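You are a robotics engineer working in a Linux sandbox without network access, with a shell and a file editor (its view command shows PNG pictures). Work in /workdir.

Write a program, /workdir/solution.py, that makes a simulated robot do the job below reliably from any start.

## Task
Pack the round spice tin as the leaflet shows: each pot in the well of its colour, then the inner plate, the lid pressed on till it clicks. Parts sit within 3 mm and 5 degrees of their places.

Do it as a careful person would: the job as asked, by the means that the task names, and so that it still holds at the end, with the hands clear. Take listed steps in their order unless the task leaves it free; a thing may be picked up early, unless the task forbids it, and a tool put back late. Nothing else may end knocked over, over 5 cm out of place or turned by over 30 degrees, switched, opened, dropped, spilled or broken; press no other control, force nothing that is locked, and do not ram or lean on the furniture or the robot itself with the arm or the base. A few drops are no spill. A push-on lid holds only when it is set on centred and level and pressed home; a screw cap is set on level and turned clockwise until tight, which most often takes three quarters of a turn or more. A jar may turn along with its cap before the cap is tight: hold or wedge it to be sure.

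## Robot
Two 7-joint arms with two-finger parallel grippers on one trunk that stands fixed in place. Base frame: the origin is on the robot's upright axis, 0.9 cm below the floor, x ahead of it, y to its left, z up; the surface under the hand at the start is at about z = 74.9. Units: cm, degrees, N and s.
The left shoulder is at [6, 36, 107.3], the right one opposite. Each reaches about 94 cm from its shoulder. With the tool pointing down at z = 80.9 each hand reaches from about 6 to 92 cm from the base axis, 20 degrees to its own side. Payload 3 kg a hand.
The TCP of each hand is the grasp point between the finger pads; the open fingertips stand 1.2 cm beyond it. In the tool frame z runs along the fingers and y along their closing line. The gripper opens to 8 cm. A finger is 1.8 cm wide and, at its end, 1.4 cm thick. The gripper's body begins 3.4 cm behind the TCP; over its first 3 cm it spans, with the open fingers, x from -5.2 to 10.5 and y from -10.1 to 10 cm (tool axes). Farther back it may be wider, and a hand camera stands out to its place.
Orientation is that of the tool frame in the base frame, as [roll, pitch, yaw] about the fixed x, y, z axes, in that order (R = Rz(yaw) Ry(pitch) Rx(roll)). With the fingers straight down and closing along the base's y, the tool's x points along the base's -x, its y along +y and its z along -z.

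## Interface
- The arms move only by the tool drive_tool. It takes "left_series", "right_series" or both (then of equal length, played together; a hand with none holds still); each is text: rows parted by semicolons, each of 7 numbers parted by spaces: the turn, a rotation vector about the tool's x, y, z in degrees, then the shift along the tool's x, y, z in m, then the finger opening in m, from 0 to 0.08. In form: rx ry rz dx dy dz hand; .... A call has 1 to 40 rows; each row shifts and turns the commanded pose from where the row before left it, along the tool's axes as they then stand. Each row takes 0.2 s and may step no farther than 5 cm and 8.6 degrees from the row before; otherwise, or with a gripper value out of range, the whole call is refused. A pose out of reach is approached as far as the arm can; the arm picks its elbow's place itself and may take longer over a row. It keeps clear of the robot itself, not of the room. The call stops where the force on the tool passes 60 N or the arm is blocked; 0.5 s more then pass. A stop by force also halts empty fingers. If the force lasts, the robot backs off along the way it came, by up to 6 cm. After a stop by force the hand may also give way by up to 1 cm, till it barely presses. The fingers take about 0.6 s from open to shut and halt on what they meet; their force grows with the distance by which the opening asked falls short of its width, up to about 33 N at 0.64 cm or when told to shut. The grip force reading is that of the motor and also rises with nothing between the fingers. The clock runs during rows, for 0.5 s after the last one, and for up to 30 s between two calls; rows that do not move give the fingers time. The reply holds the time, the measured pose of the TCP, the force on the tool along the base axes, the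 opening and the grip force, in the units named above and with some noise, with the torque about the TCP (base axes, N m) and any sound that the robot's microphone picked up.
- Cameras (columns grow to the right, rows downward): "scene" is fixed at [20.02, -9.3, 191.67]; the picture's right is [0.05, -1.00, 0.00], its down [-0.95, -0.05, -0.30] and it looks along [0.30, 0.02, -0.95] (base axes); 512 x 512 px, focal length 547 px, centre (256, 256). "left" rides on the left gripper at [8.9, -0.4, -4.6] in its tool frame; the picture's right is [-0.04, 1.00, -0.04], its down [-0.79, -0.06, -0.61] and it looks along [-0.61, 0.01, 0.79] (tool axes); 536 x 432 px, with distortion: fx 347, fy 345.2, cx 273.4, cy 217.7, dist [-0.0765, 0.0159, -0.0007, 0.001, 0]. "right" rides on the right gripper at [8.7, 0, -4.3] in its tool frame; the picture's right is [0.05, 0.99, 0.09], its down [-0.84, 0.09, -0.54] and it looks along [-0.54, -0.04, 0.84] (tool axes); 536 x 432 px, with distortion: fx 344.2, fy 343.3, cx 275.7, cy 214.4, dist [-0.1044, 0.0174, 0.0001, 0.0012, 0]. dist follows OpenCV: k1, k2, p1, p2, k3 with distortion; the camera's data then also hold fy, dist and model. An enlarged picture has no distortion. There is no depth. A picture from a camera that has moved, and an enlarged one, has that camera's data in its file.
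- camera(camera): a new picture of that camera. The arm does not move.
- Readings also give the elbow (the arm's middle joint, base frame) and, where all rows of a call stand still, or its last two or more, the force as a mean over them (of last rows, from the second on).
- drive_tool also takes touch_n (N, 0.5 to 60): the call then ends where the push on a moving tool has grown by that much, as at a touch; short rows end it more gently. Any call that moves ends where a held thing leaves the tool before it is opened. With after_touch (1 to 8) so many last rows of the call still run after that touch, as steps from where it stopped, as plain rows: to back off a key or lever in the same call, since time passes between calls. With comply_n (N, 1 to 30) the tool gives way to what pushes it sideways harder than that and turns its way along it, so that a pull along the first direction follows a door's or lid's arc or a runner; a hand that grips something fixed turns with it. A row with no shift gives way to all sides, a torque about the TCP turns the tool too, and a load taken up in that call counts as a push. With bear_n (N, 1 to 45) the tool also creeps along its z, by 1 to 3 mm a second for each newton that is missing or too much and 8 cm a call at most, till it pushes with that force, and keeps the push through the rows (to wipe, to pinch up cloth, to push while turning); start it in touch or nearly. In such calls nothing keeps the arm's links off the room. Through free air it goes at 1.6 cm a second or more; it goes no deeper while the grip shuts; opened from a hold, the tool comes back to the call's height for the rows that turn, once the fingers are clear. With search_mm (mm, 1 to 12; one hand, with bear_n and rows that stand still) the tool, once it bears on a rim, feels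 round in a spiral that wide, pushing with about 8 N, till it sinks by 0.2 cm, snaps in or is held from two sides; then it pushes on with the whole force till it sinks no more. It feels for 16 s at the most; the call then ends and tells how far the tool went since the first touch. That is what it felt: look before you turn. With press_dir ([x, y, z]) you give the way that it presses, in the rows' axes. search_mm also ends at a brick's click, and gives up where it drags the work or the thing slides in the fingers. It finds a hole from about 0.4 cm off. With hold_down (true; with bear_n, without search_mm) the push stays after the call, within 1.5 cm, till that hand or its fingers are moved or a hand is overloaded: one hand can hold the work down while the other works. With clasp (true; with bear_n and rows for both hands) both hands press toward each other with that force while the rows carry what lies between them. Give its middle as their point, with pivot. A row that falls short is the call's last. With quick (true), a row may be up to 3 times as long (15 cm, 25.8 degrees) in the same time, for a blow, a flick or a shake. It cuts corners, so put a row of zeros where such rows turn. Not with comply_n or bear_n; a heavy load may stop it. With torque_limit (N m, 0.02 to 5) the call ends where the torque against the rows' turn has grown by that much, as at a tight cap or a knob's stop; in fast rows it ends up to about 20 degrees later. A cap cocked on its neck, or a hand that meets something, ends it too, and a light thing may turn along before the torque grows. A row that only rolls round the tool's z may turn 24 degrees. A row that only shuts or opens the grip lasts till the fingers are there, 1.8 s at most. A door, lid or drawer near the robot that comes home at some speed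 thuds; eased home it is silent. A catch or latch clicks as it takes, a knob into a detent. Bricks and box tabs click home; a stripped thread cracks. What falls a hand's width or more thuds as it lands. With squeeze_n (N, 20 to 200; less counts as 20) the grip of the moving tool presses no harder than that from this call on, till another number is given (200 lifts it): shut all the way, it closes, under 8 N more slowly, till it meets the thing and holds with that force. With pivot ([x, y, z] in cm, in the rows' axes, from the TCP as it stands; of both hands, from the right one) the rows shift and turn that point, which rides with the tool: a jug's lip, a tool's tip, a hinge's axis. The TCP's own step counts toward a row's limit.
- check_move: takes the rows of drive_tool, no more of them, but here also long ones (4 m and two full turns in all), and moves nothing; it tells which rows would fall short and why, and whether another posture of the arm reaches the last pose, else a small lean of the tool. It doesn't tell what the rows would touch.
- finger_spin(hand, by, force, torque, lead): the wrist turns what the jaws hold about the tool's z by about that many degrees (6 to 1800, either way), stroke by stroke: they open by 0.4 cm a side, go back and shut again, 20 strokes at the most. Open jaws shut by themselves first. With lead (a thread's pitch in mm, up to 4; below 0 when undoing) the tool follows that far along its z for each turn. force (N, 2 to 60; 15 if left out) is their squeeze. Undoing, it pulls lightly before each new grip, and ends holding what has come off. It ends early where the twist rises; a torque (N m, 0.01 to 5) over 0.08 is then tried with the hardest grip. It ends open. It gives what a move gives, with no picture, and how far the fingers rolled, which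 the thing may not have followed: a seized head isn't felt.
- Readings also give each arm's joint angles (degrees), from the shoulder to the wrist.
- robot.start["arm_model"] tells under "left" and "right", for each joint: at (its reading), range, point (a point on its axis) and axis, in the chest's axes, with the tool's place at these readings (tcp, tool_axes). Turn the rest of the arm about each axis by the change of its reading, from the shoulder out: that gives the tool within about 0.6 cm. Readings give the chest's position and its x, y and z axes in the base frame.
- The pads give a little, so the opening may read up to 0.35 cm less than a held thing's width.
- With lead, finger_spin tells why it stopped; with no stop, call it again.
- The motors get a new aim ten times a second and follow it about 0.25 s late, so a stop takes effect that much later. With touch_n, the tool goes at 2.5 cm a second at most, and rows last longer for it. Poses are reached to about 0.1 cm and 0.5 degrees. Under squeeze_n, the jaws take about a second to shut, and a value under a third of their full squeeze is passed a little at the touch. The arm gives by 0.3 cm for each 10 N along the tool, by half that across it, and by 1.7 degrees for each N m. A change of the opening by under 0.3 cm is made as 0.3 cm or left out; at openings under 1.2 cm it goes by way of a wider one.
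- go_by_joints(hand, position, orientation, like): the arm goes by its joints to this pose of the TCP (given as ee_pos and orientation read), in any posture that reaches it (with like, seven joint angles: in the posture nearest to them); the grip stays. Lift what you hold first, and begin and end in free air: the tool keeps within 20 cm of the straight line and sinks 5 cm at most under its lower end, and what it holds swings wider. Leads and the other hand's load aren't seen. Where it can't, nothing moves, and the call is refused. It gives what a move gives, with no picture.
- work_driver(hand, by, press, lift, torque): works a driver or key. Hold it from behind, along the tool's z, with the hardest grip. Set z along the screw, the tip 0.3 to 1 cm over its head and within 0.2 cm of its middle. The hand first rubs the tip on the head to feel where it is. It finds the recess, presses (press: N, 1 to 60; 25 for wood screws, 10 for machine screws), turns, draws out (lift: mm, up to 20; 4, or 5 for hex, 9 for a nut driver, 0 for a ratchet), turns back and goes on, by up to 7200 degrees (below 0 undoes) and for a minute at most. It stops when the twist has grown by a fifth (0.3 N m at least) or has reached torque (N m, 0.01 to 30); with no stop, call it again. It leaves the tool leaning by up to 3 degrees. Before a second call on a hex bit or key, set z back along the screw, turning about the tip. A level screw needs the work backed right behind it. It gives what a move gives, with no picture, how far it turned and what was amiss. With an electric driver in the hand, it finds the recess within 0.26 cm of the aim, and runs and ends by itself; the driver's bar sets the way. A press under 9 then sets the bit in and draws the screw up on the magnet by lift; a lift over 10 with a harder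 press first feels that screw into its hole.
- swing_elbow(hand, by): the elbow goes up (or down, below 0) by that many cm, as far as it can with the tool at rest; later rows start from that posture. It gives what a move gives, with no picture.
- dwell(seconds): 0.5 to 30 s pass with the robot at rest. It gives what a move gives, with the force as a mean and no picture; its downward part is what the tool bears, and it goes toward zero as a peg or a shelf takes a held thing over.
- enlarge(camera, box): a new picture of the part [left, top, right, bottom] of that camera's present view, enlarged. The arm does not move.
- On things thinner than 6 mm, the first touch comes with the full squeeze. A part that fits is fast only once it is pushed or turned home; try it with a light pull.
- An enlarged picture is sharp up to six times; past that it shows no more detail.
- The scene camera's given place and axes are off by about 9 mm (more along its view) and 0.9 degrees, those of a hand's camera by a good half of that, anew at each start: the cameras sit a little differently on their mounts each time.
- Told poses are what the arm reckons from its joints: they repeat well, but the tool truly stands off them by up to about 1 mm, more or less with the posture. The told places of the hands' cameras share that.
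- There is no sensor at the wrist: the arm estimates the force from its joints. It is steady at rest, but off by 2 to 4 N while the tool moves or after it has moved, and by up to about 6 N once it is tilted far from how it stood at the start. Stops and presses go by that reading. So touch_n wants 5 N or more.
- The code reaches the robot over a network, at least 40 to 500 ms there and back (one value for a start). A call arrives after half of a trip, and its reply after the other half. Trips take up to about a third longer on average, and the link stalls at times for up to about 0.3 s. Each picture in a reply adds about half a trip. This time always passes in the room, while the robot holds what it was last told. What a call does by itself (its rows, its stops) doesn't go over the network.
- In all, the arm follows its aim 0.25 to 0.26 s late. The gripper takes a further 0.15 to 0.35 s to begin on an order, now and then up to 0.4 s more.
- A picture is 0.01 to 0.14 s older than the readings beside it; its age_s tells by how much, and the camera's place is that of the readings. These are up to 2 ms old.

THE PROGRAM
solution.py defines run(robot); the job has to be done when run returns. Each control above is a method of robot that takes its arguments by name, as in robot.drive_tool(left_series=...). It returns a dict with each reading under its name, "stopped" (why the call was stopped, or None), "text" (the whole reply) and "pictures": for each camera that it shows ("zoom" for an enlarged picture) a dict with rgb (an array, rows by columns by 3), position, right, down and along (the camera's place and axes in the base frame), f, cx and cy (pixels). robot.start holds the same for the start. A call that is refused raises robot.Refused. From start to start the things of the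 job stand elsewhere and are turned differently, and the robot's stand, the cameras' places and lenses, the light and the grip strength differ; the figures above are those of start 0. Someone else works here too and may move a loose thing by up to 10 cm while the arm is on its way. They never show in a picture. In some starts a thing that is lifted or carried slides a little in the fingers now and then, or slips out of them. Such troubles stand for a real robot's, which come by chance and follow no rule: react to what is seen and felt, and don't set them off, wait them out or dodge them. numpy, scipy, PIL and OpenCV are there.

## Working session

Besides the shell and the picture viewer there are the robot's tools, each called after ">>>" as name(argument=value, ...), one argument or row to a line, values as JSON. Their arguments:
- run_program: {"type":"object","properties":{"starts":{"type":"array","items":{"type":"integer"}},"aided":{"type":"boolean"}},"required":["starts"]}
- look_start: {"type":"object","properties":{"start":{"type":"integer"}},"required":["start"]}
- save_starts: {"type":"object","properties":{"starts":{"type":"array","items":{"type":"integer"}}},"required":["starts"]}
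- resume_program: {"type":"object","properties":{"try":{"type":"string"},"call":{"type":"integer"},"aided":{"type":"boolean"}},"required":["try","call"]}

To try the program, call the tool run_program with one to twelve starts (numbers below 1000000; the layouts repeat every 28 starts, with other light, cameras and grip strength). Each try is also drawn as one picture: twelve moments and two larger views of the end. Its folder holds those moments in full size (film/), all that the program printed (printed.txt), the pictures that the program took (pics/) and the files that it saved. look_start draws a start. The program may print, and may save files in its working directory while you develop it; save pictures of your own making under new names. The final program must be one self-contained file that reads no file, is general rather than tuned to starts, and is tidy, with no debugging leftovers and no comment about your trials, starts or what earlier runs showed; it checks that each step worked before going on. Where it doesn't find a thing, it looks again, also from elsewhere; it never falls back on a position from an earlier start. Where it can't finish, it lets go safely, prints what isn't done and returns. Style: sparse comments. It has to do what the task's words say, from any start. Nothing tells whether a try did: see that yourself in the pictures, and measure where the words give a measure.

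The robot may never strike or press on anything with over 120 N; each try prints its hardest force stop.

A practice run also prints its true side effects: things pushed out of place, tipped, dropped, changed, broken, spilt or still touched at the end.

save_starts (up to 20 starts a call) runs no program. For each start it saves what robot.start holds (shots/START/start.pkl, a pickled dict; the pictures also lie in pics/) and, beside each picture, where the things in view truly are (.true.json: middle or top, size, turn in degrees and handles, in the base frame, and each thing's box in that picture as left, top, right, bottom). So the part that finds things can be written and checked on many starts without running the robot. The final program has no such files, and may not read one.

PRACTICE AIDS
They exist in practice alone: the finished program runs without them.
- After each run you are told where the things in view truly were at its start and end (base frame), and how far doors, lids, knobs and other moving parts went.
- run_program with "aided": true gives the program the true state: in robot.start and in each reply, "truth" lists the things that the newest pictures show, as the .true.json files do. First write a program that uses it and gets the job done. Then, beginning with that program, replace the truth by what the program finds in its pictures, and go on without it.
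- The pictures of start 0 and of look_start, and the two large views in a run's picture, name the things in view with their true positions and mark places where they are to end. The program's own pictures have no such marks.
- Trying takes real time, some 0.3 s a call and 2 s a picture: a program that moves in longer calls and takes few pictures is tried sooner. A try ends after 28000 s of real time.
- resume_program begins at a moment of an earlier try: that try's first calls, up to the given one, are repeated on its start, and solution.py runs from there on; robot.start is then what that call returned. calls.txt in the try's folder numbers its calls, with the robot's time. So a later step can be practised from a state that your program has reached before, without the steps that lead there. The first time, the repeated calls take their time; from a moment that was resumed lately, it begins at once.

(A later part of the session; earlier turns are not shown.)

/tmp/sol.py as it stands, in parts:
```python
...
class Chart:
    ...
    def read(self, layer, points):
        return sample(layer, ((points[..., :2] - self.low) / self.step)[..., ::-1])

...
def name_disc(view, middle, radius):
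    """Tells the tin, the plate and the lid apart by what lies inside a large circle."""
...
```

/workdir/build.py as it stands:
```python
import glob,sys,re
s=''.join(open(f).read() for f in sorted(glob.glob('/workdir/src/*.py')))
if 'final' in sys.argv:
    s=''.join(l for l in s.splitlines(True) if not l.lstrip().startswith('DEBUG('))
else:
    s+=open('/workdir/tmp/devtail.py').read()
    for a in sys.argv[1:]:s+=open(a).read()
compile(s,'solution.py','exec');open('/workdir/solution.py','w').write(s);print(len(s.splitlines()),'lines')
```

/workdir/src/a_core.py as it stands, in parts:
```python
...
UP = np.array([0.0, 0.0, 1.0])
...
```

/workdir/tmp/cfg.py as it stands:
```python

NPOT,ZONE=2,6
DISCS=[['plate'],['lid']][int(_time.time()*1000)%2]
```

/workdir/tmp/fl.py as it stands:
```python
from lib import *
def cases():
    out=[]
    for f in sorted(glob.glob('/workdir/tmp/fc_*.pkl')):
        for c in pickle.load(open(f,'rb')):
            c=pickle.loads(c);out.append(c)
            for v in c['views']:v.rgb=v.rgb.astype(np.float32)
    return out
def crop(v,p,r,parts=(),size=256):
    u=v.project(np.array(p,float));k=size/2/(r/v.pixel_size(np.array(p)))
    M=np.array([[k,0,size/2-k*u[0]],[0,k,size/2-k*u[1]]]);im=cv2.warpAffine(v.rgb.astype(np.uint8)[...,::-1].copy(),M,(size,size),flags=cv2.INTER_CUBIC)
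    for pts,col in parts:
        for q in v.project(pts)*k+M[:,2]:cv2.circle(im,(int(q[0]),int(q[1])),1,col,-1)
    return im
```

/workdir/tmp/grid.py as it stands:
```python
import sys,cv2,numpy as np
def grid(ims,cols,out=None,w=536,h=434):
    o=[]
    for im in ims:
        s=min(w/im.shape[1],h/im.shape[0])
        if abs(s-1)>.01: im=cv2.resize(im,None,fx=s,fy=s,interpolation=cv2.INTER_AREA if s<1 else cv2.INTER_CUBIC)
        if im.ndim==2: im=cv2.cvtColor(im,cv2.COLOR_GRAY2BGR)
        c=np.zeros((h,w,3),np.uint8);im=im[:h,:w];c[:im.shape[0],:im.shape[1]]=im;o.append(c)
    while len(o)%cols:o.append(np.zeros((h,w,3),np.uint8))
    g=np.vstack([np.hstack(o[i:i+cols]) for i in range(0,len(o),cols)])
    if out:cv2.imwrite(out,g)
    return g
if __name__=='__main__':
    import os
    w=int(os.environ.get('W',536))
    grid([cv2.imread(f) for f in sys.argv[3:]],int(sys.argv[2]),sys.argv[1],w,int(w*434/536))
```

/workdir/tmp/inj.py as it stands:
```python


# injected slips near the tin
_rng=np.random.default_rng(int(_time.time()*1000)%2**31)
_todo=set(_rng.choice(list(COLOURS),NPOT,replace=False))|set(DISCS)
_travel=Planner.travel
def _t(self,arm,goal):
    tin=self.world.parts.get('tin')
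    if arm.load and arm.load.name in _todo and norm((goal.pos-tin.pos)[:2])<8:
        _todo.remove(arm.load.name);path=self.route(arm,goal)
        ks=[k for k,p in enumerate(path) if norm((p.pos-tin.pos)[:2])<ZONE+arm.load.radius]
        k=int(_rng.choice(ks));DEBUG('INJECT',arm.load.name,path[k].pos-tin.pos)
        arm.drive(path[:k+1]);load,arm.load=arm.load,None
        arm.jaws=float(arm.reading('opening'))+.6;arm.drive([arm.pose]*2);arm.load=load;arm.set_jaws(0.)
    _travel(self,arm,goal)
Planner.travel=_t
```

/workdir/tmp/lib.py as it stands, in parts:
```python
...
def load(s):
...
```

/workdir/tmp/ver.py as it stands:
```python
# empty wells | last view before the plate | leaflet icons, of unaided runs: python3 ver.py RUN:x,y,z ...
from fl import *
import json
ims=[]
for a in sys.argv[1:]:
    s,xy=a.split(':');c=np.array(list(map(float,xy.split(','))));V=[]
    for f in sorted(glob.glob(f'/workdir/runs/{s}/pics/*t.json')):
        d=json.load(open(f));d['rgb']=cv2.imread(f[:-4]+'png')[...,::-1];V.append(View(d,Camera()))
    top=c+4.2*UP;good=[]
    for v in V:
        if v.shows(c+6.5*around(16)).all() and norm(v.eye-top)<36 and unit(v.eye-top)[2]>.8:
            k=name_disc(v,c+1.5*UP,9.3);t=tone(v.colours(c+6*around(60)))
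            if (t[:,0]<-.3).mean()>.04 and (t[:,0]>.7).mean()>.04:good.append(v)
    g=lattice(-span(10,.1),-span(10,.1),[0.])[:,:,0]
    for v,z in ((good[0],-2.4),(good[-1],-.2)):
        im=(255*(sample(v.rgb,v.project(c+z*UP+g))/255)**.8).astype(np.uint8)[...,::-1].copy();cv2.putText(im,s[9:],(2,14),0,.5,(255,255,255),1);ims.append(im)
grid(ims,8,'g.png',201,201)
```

View /workdir/tmp/g.png

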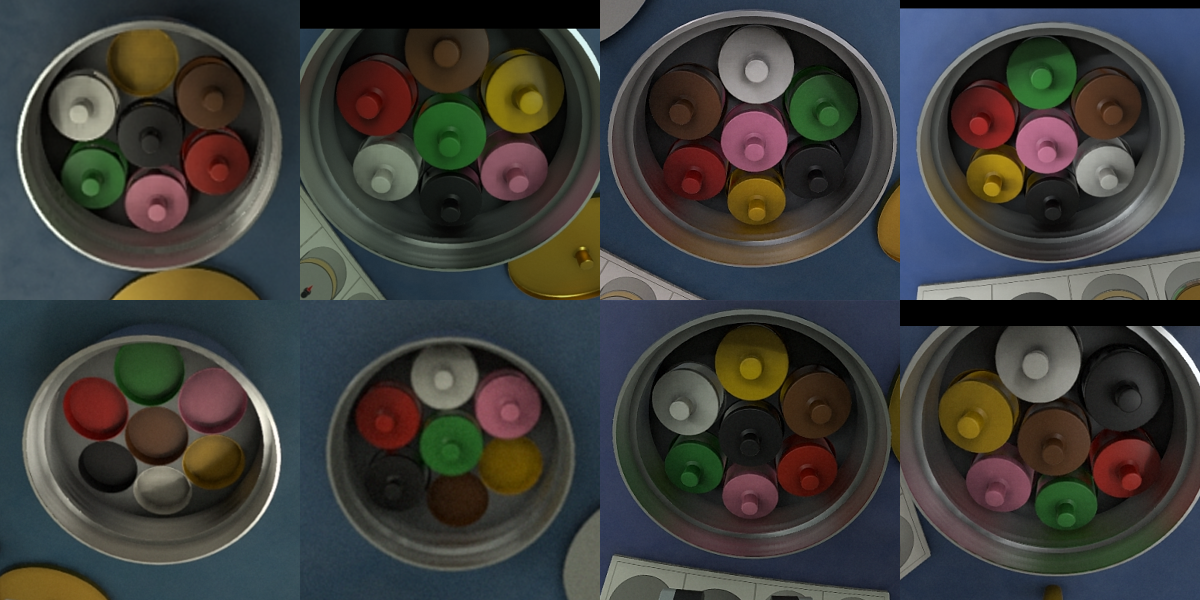

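```bash
cd /workdir/tmp; python3 - <<'E'
s=open('ver.py').read()
s=s.replace("if (t[:,0]<-.3).mean()>.04 and (t[:,0]>.7).mean()>.04:good.append(v)","if np.ptp(np.quantile(t[:,0],[.05,.95]))>.85:good.append(v)").replace("k=name_disc(v,c+1.5*UP,9.3);","")
open('ver.py','w').write(s)
E
rm g.png; python3 ver.py 016_start34:62.7,2.9,77.8 016_start35:66.1,2.4,79.5 016_start36:58.9,-3.4,77.7 016_start37:69.6,0.1,78.7 016_start38:72.4,-12.2,78.2 016_start39:60.1,22.5,78.6 016_start40:68,-19.2,77.3 016_start41:68.6,13.8,78.1 && ls g.png
```

```text
g.png
```

View /workdir/tmp/g.png

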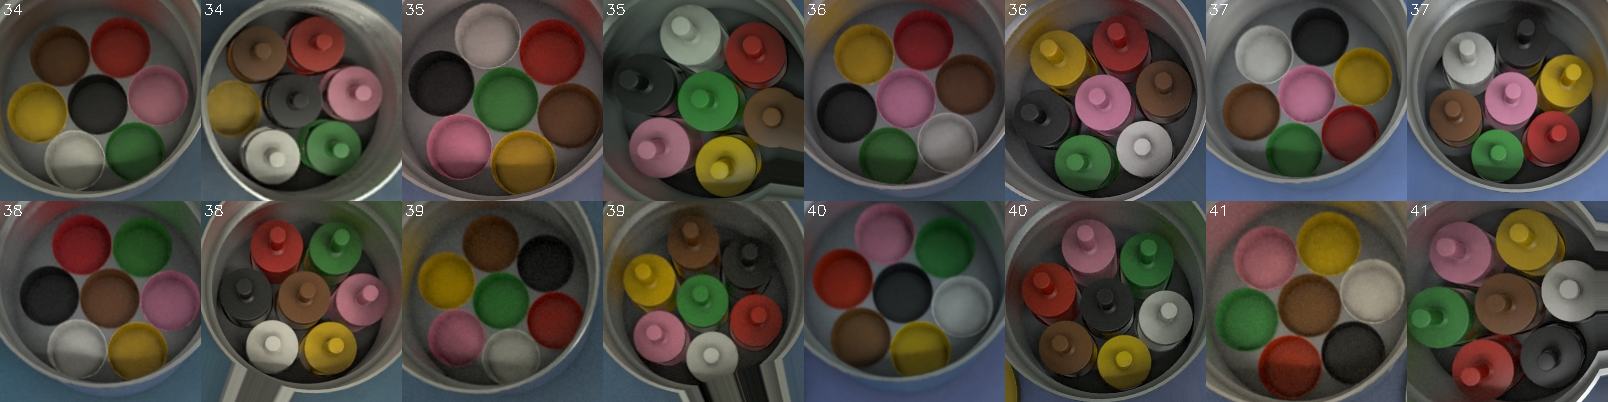

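```bash
cd /workdir/runs/016_start34/pics; ls *.png | tr '\n' ' ' | sed 's/.png//g; s/_left/l/g; s/_right/r/g'; L=$(python3 - <<'E'
import json,glob
print([f for f in sorted(glob.glob('*t.json'))[14:34] if json.load(open(f))['along'][2]>-.8][-1][:-4]+'png')
E
); W=380 python3 /workdir/tmp/grid.py /workdir/tmp/g.png 4 $L $(ls *.png | tail -19 | sed -n '1p;2p;3p;6p;7p;18p;19p')
```

```text
000l 000r 000_scene 001l 002r 006l 008l 011l 013l 016l 018l 022r 025r 027r 030r 032r 035r 040l 043l 048r 052r 054r 058r 062l 065l 067l 073r 075r 078r 083r 087l 089l 098l 100l 103l 107r 110r 112r 130r 132r 134r 137r 140r 142r 153r 155r 158r 160r 164l 166l 171l 180l 182l 185l 190l 198l 201r 203r 218r 220r 225r 234r 237l 239l 244l 253l 256r 258r 264r 271r 273r 275r 279r 281r 283r 287r 290r 292r 297r 305r 309l 311l 319l 321l 323l 325l 330l 332l 337l 345l 349r 351r 353r 360l 368l 377l 385r 388l 390l 392l 402r 405l 407l 409l 411l 414l 416l 422r 436l 
```

View /workdir/tmp/g.png

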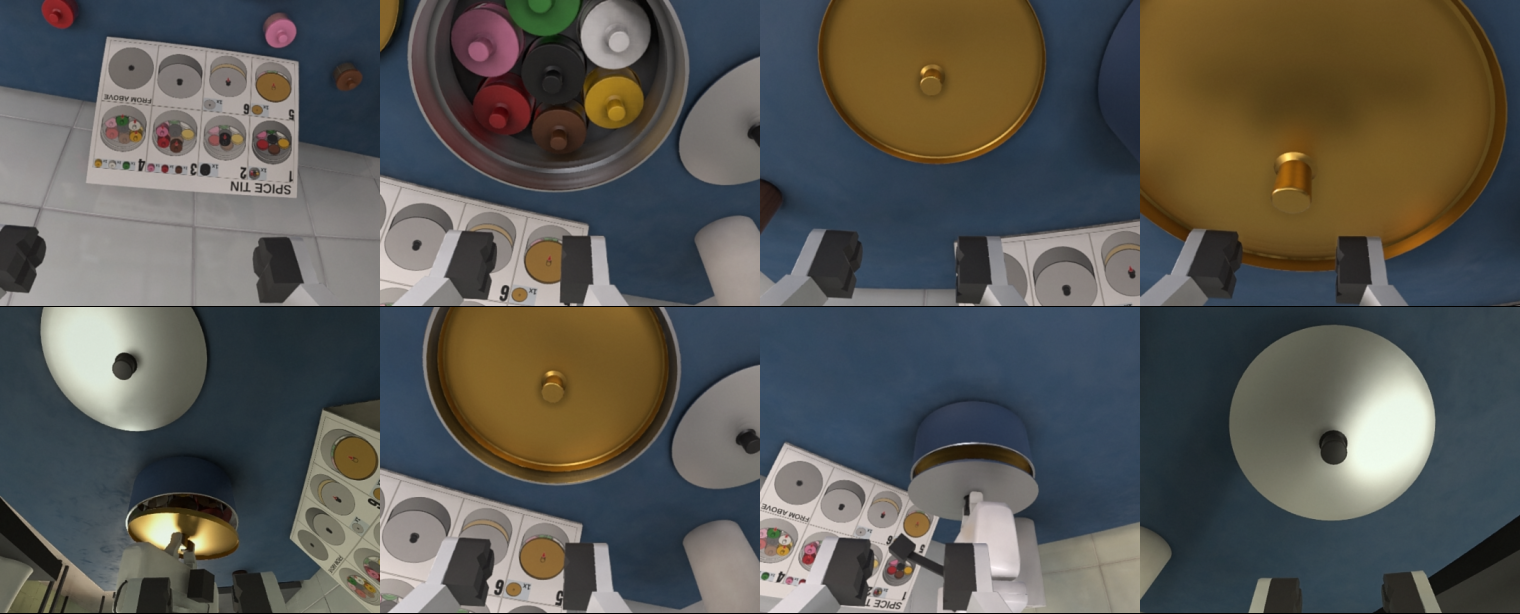

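```bash
cd /workdir; cp solution.py tmp/final_016.py; python3 build.py tmp/cfg.py tmp/inj.py
```

```text
2013 lines
```

>>> run_program(
  starts=[42,43,44,45,46,47,48,49,50,51],
  aided=true,
)

```text
start 42: the program ran to its end; ended at 954 s after 402 calls; force stops 1, the hardest at 60 N; side effects: none; picture: runs/017_start42/film.png
truly, at the start (base frame, cm): round spice tin middle [67.4, -9.3, 77.3], turned -80.0 degrees; ajwain pot middle [47.5, 32.1, 75.7], turned 180.0 degrees; fennel pot middle [60.8, 37.5, 75.7], turned 60.0 degrees; chilli pot middle [77.4, -31.4, 75.7], turned 60.0 degrees; mustard pot middle [82.0, 15.6, 75.7], turned -114.0 degrees; salt pot middle [80.8, -18.1, 75.7], turned 105.0 degrees; turmeric pot middle [63.5, -50.2, 75.7], turned -159.0 degrees; rock salt pot middle [81.6, -38.6, 75.7], turned 60.0 degrees; brass inner plate middle [58.5, -28.9, 74.1], turned 15.0 degrees; spice tin lid middle [62.7, 19.5, 74.6], turned 84.0 degrees; vacuum flask middle [81.2, 36.2, 86.3], turned 90.0 degrees; water bottle middle [46.9, -56.2, 86.3], turned 65.0 degrees
truly, at the end (base frame, cm): round spice tin middle [67.3, -9.2, 77.3], turned -80.0 degrees; spice tin lid middle [67.3, -9.2, 82.6], turned 51.0 degrees
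brown pot: it slipped out of the fingers; looking again
red pot: it slipped out of the fingers; looking again
red pot: the hand met something; looking again
red pot: the hand met something; looking again
lid: it slipped out of the fingers; looking again
The tin is packed and its lid has clicked.

start 43: the program ran to its end; ended at 784 s after 309 calls; force stops 0; side effects: none; picture: runs/017_start43/film.png
truly, at the start (base frame, cm): round spice tin middle [57.7, 3.8, 79.5], turned -152.0 degrees; mustard pot middle [57.2, 49.7, 77.7], turned -71.0 degrees; rock salt pot middle [76.5, 2.7, 77.7], turned 131.0 degrees; chilli pot middle [65.0, -41.6, 77.7], turned 150.0 degrees; salt pot middle [85.8, -18.3, 77.7], turned -37.0 degrees; turmeric pot middle [82.8, 28.9, 77.7], turned -144.0 degrees; ajwain pot middle [80.3, 13.9, 77.7], turned 93.0 degrees; fennel pot middle [91.7, -41.8, 77.7], turned 67.0 degrees; brass inner plate middle [61.3, 26.2, 76.0], turned -174.0 degrees; spice tin lid middle [61.2, -22.7, 76.6], turned -148.0 degrees
truly, at the end (base frame, cm): round spice tin middle [57.7, 3.8, 79.5], turned -152.0 degrees; brass inner plate middle [57.7, 3.7, 82.5], turned 149.0 degrees; spice tin lid middle [57.7, 3.8, 85.0], turned -117.0 degrees
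black pot: it slipped out of the fingers; looking again
red pot: it slipped out of the fingers; looking again
plate: it slipped out of the fingers; looking again
The tin is packed and its lid has clicked.

start 44: the program ran to its end; ended at 522 s after 245 calls; force stops 0; side effects: none; picture: runs/017_start44/film.png
truly, at the start (base frame, cm): round spice tin middle [50.1, 1.3, 77.5], turned -100.0 degrees; mustard pot middle [77.6, 32.2, 75.8], turned -20.0 degrees; rock salt pot middle [73.0, -4.9, 75.8], turned -29.0 degrees; chilli pot middle [72.3, -43.4, 75.8], turned -17.0 degrees; salt pot middle [65.0, 27.7, 75.8], turned -131.0 degrees; ajwain pot middle [69.6, 40.7, 75.8], turned -125.0 degrees; turmeric pot middle [67.5, 11.9, 75.8], turned 77.0 degrees; fennel pot middle [80.5, -27.9, 75.8], turned 61.0 degrees; brass inner plate middle [54.0, -25.7, 74.2], turned -164.0 degrees; spice tin lid middle [48.8, 24.8, 74.7], turned -58.0 degrees; vacuum flask middle [35.7, 49.2, 86.4], turned -18.0 degrees
truly, at the end (base frame, cm): round spice tin middle [50.2, 1.3, 77.5], turned -100.0 degrees; brass inner plate middle [50.1, 1.4, 80.4], turned -131.0 degrees; spice tin lid middle [50.2, 1.3, 82.8], turned -73.0 degrees; vacuum flask middle [35.7, 49.2, 86.4], turned -18.0 degrees
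white pot: it slipped out of the fingers; looking again
red pot: it slipped out of the fingers; looking again
The tin is packed and its lid has clicked.

start 45: the program ran to its end; ended at 719 s after 291 calls; force stops 0; side effects: none; picture: runs/017_start45/film.png
truly, at the start (base frame, cm): round spice tin middle [52.3, -10.7, 79.4], turned -172.0 degrees; rock salt pot middle [79.4, 0.5, 77.7], turned 35.0 degrees; salt pot middle [42.2, 27.7, 77.7], turned -18.0 degrees; chilli pot middle [62.8, -54.7, 77.7], turned -177.0 degrees; fennel pot middle [69.5, 32.6, 77.7], turned -35.0 degrees; ajwain pot middle [73.3, -13.4, 77.7], turned 122.0 degrees; mustard pot middle [79.0, -34.1, 77.7], turned 95.0 degrees; turmeric pot middle [78.4, 20.2, 77.7], turned 46.0 degrees; brass inner plate middle [57.9, 15.2, 76.1], turned -96.0 degrees; spice tin lid middle [49.2, -37.0, 76.6], turned -93.0 degrees; steel tumbler middle [47.7, 42.7, 79.7], turned 139.0 degrees; leaflet middle [96.4, -3.0, 87.3], turned -90.0 degrees
truly, at the end (base frame, cm): round spice tin middle [52.2, -10.6, 79.4], turned -172.0 degrees; brass inner plate middle [52.2, -10.5, 82.4], turned -111.0 degrees; spice tin lid middle [52.2, -10.6, 84.8], turned -46.0 degrees
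pink pot: it isn't where it was; looking again
white pot: the right arm stopped short; looking again
yellow pot: it slipped out of the fingers; looking again
black pot: it slipped out of the fingers; looking again
plate: it slipped out of the fingers; looking again
The tin is packed and its lid has clicked.

start 46: the program ran to its end; ended at 941 s after 393 calls; force stops 0; side effects: none; picture: runs/017_start46/film.png
truly, at the start (base frame, cm): round spice tin middle [73.6, 20.0, 79.0], turned -81.0 degrees; rock salt pot middle [75.7, -9.5, 77.4], turned -116.0 degrees; fennel pot middle [75.5, 1.2, 77.4], turned 85.0 degrees; chilli pot middle [87.6, 41.2, 77.4], turned -72.0 degrees; turmeric pot middle [66.9, -23.4, 77.4], turned 150.0 degrees; mustard pot middle [69.6, 61.0, 77.4], turned 84.0 degrees; salt pot middle [51.9, 13.2, 77.4], turned 50.0 degrees; ajwain pot middle [62.4, 61.8, 77.4], turned -41.0 degrees; brass inner plate middle [58.7, 42.2, 75.9], turned 122.0 degrees; spice tin lid middle [55.2, -8.2, 76.4], turned 93.0 degrees; kulfi mould middle [55.5, -38.0, 79.6], turned 69.0 degrees
truly, at the end (base frame, cm): round spice tin middle [73.6, 20.0, 79.0], turned -81.0 degrees; spice tin lid middle [73.6, 20.0, 84.0], turned 142.0 degrees
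green pot: it slipped out of the fingers; looking again
brown pot: it isn't where it was; looking again
black pot: it slipped out of the fingers; looking again
lid: it slipped out of the fingers; looking again
The tin is packed and its lid has clicked.

start 47: the program ran to its end; ended at 741 s after 304 calls; force stops 0; side effects: none; picture: runs/017_start47/film.png
truly, at the start (base frame, cm): round spice tin middle [62.0, -1.8, 78.2], turned 84.0 degrees; fennel pot middle [71.6, -47.9, 76.6], turned -128.0 degrees; rock salt pot middle [82.3, -33.4, 76.6], turned -153.0 degrees; chilli pot middle [81.9, 24.0, 76.6], turned 94.0 degrees; ajwain pot middle [59.1, 47.5, 76.6], turned 179.0 degrees; mustard pot middle [80.4, 41.6, 76.6], turned 154.0 degrees; turmeric pot middle [72.7, -11.7, 76.6], turned -172.0 degrees; salt pot middle [83.5, -4.1, 76.6], turned -5.0 degrees; brass inner plate middle [54.3, 25.4, 75.1], turned -26.0 degrees; spice tin lid middle [55.7, -22.4, 75.6], turned 163.0 degrees
truly, at the end (base frame, cm): round spice tin middle [62.0, -1.8, 78.2], turned 84.0 degrees; spice tin lid middle [62.0, -1.8, 83.2], turned -177.0 degrees
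green pot: it slipped out of the fingers; looking again
yellow pot: it slipped out of the fingers; looking again
plate: it slipped out of the fingers; looking again
The tin is packed and its lid has clicked.

start 48: the program ran to its end; ended at 1120 s after 423 calls; force stops 0; side effects: none; picture: runs/017_start48/film.png
truly, at the start (base frame, cm): round spice tin middle [54.0, -15.0, 78.0], turned -3.0 degrees; rock salt pot middle [66.0, -60.5, 76.3], turned -150.0 degrees; fennel pot middle [87.7, -52.0, 76.3], turned 96.0 degrees; chilli pot middle [74.7, -47.2, 76.3], turned -129.0 degrees; turmeric pot middle [76.7, 10.4, 76.3], turned -123.0 degrees; mustard pot middle [77.8, -19.1, 76.3], turned 168.0 degrees; salt pot middle [74.3, -10.4, 76.3], turned -173.0 degrees; ajwain pot middle [77.6, 2.1, 76.3], turned 111.0 degrees; brass inner plate middle [49.5, -38.6, 74.7], turned 26.0 degrees; spice tin lid middle [56.5, 10.1, 75.2], turned 13.0 degrees
truly, at the end (base frame, cm): round spice tin middle [54.0, -15.0, 78.0], turned -4.0 degrees; spice tin lid middle [54.0, -15.0, 83.4], turned -6.0 degrees
pink pot: it slipped out of the fingers; looking again
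green pot: it slipped out of the fingers; looking again
green pot: it isn't where it was; looking again
plate: it isn't where it was; looking again
The tin is packed and its lid has clicked.

start 49: the program ran to its end; ended at 553 s after 308 calls; force stops 0; side effects: none; picture: runs/017_start49/film.png
truly, at the start (base frame, cm): round spice tin middle [55.1, 10.2, 78.0], turned 22.0 degrees; mustard pot middle [40.0, 46.1, 76.3], turned 99.0 degrees; rock salt pot middle [74.1, -21.4, 76.3], turned -141.0 degrees; chilli pot middle [76.1, 55.0, 76.3], turned -88.0 degrees; ajwain pot middle [93.2, 39.4, 76.3], turned -73.0 degrees; turmeric pot middle [74.0, 20.8, 76.3], turned -126.0 degrees; salt pot middle [58.9, -35.8, 76.3], turned 34.0 degrees; fennel pot middle [68.8, -34.1, 76.3], turned -82.0 degrees; brass inner plate middle [60.7, 37.9, 74.8], turned 58.0 degrees; spice tin lid middle [54.9, -16.0, 75.3], turned 170.0 degrees; kitchen roll middle [56.4, 62.9, 85.2], turned -32.0 degrees; pepper mill middle [71.8, -1.5, 82.7], turned -63.0 degrees
truly, at the end (base frame, cm): round spice tin middle [55.1, 10.2, 78.0], turned 22.0 degrees; mustard pot middle [55.1, 10.3, 76.9], turned 122.0 degrees; rock salt pot middle [74.1, -21.4, 76.3], turned -141.0 degrees; chilli pot middle [76.1, 55.0, 76.3], turned -88.0 degrees; ajwain pot middle [39.1, -28.0, 76.3], turned 131.0 degrees; turmeric pot middle [74.0, 20.8, 76.3], turned -126.0 degrees; salt pot middle [58.9, -35.8, 76.3], turned 34.0 degrees; fennel pot middle [68.8, -34.1, 76.3], turned -82.0 degrees; brass inner plate middle [60.7, 37.9, 74.8], turned 58.0 degrees; spice tin lid middle [54.9, -16.0, 75.3], turned 170.0 degrees
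Stopped: the brown pot won't go in.
Not packed: red pot, pink pot, yellow pot, green pot, brown pot, white pot, plate, lid.

start 50: the program ran to its end; ended at 726 s after 336 calls; force stops 0; side effects: none; picture: runs/017_start50/film.png
truly, at the start (base frame, cm): round spice tin middle [69.6, -14.2, 77.3], turned -84.0 degrees; ajwain pot middle [84.8, -8.2, 75.7], turned 127.0 degrees; rock salt pot middle [85.8, 14.4, 75.7], turned 116.0 degrees; chilli pot middle [70.0, -56.0, 75.7], turned 166.0 degrees; turmeric pot middle [85.2, -41.9, 75.7], turned 93.0 degrees; salt pot middle [83.5, -29.8, 75.7], turned 84.0 degrees; mustard pot middle [72.9, 35.2, 75.7], turned -49.0 degrees; fennel pot middle [61.3, 30.9, 75.7], turned -122.0 degrees; brass inner plate middle [54.3, 10.8, 74.2], turned 151.0 degrees; spice tin lid middle [64.1, -39.6, 74.7], turned 91.0 degrees; vacuum flask middle [50.0, -55.4, 86.4], turned 149.0 degrees
truly, at the end (base frame, cm): round spice tin middle [69.5, -14.3, 77.3], turned -84.0 degrees; brass inner plate middle [69.6, -14.3, 80.1], turned 115.0 degrees; spice tin lid middle [69.5, -14.3, 82.4], turned 114.0 degrees
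red pot: it slipped out of the fingers; looking again
white pot: it slipped out of the fingers; looking again
plate: it slipped out of the fingers; looking again
lid: it slipped out of the fingers; looking again
The tin is packed and its lid has clicked.

start 51: the program ran to its end; ended at 873 s after 350 calls; force stops 0; side effects: none; picture: runs/017_start51/film.png
truly, at the start (base frame, cm): round spice tin middle [55.2, 17.9, 79.1], turned 162.0 degrees; mustard pot middle [48.8, -30.4, 77.4], turned -61.0 degrees; rock salt pot middle [71.0, 14.2, 77.4], turned 120.0 degrees; chilli pot middle [75.2, 24.3, 77.4], turned -45.0 degrees; salt pot middle [84.5, 41.6, 77.4], turned 2.0 degrees; ajwain pot middle [89.4, -20.1, 77.4], turned -135.0 degrees; turmeric pot middle [65.8, -32.8, 77.4], turned 152.0 degrees; fennel pot middle [82.7, 49.9, 77.4], turned 34.0 degrees; brass inner plate middle [58.1, -9.6, 75.9], turned -25.0 degrees; spice tin lid middle [57.5, 40.5, 76.4], turned -170.0 degrees; vacuum flask middle [45.5, 61.5, 88.1], turned 172.0 degrees; steel tumbler middle [71.2, 60.8, 79.5], turned -109.0 degrees
truly, at the end (base frame, cm): round spice tin middle [55.2, 17.9, 79.1], turned 162.0 degrees; spice tin lid middle [55.2, 17.9, 84.2], turned 101.0 degrees
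black pot: it slipped out of the fingers; looking again
green pot: it slipped out of the fingers; looking again
lid: it slipped out of the fingers; looking again
The tin is packed and its lid has clicked.
```

```bash
cd /workdir; ls; ls runs | tail -12; grep -E "grasp|relay" runs/017_start49/log.txt | head -60 | cut -c1-220
```

```text
base.py
build.py
pics
runs
shots
solution.py
src
start0
tmp
016_start40
016_start41
017_start42
017_start43
017_start44
017_start45
017_start46
017_start47
017_start48
017_start49
017_start50
017_start51
 56 grasp black 13.19 left 1.44 [-0.42 -0.01 -0.91] [0.42 0.00 -0.91] 1.47 0.37 0.00 False
 64  relay 4.45 [78.97 41.95 79.09] 24.90 0.00
 70 grasp black 0.09 left 49.73 [0.00 0.00 -1.00] [0.00 0.00 -1.00] 1.47 0.00 0.00 True
 86 grasp brown 14.56 left -27.78 [0.57 -0.30 -0.77] [-0.64 0.00 -0.77] 1.47 0.94 0.00 False
 93  relay 14.11 [33.09 -0.01 79.14] -40.00 0.10
100 grasp brown 13.35 left -188.19 [-0.64 0.09 -0.77] [-0.64 0.00 -0.77] 1.47 0.94 0.00 False
109  relay 3.66 [34.99 -2.00 79.14] -39.90 0.00
115 grasp brown 13.06 left -187.66 [-0.54 0.07 -0.84] [-0.54 0.00 -0.84] 1.47 0.65 0.00 False
122  relay 3.60 [34.89 -1.98 79.10] -32.90 0.00
129 grasp brown 13.06 left -187.66 [-0.54 0.07 -0.84] [-0.54 0.00 -0.84] 1.47 0.65 0.00 False
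136  relay 3.59 [34.98 -2.00 79.10] -32.70 0.00
143 grasp brown 13.06 left -187.67 [-0.54 0.07 -0.84] [-0.54 0.00 -0.84] 1.47 0.65 0.00 False
150  relay 3.75 [36.96 -30.03 79.08] -32.80 0.00
157 grasp brown 12.74 left -169.81 [-0.42 -0.07 -0.91] [-0.42 0.00 -0.91] 1.47 0.37 0.00 False
164  relay 1.98 [39.04 -27.99 79.10] -24.90 0.00
170 grasp brown 12.76 left -167.75 [-0.41 -0.09 -0.91] [-0.42 0.00 -0.91] 1.47 0.37 0.00 False
177  relay 1.90 [38.99 -28.00 79.05] -25.10 0.00
184 grasp brown 12.76 left -167.68 [-0.41 -0.09 -0.91] [-0.42 0.00 -0.91] 1.47 0.37 0.00 False
191  relay 1.90 [39.04 -27.99 79.12] -25.00 0.00
198 grasp brown 12.76 left -167.74 [-0.41 -0.09 -0.91] [-0.42 0.00 -0.91] 1.47 0.37 0.00 False
205  relay 1.91 [39.02 -28.00 79.08] -25.10 0.00
212 grasp brown 12.76 left -167.71 [-0.41 -0.09 -0.91] [-0.42 0.00 -0.91] 1.47 0.37 0.00 False
219  relay 1.90 [38.95 -28.01 79.12] -24.90 0.00
225 grasp brown 12.76 left -167.68 [-0.41 -0.09 -0.91] [-0.42 0.00 -0.91] 1.47 0.37 0.00 False
232  relay 1.90 [38.93 -28.01 79.10] -25.10 0.00
238 grasp brown 12.76 left -167.72 [-0.41 -0.09 -0.91] [-0.42 0.00 -0.91] 1.47 0.37 0.00 False
245  relay 1.90 [39.00 -28.00 79.06] -25.10 0.00
252 grasp brown 12.76 left -167.70 [-0.41 -0.09 -0.91] [-0.42 0.00 -0.91] 1.47 0.37 0.00 False
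259  relay 1.90 [39.00 -28.00 79.13] -24.60 0.00
265 grasp brown 12.76 left -167.72 [-0.41 -0.09 -0.91] [-0.42 0.00 -0.91] 1.47 0.37 0.00 False
272  relay 1.90 [38.99 -28.00 79.12] -25.10 0.00
279 grasp brown 12.76 left -167.75 [-0.41 -0.09 -0.91] [-0.42 0.00 -0.91] 1.47 0.37 0.00 False
286  relay 1.90 [38.93 -28.01 79.10] -24.60 0.00
292 grasp brown 12.76 left -167.74 [-0.41 -0.09 -0.91] [-0.42 0.00 -0.91] 1.47 0.37 0.00 False
299  relay 1.90 [39.04 -27.99 79.04] -24.80 0.00
```

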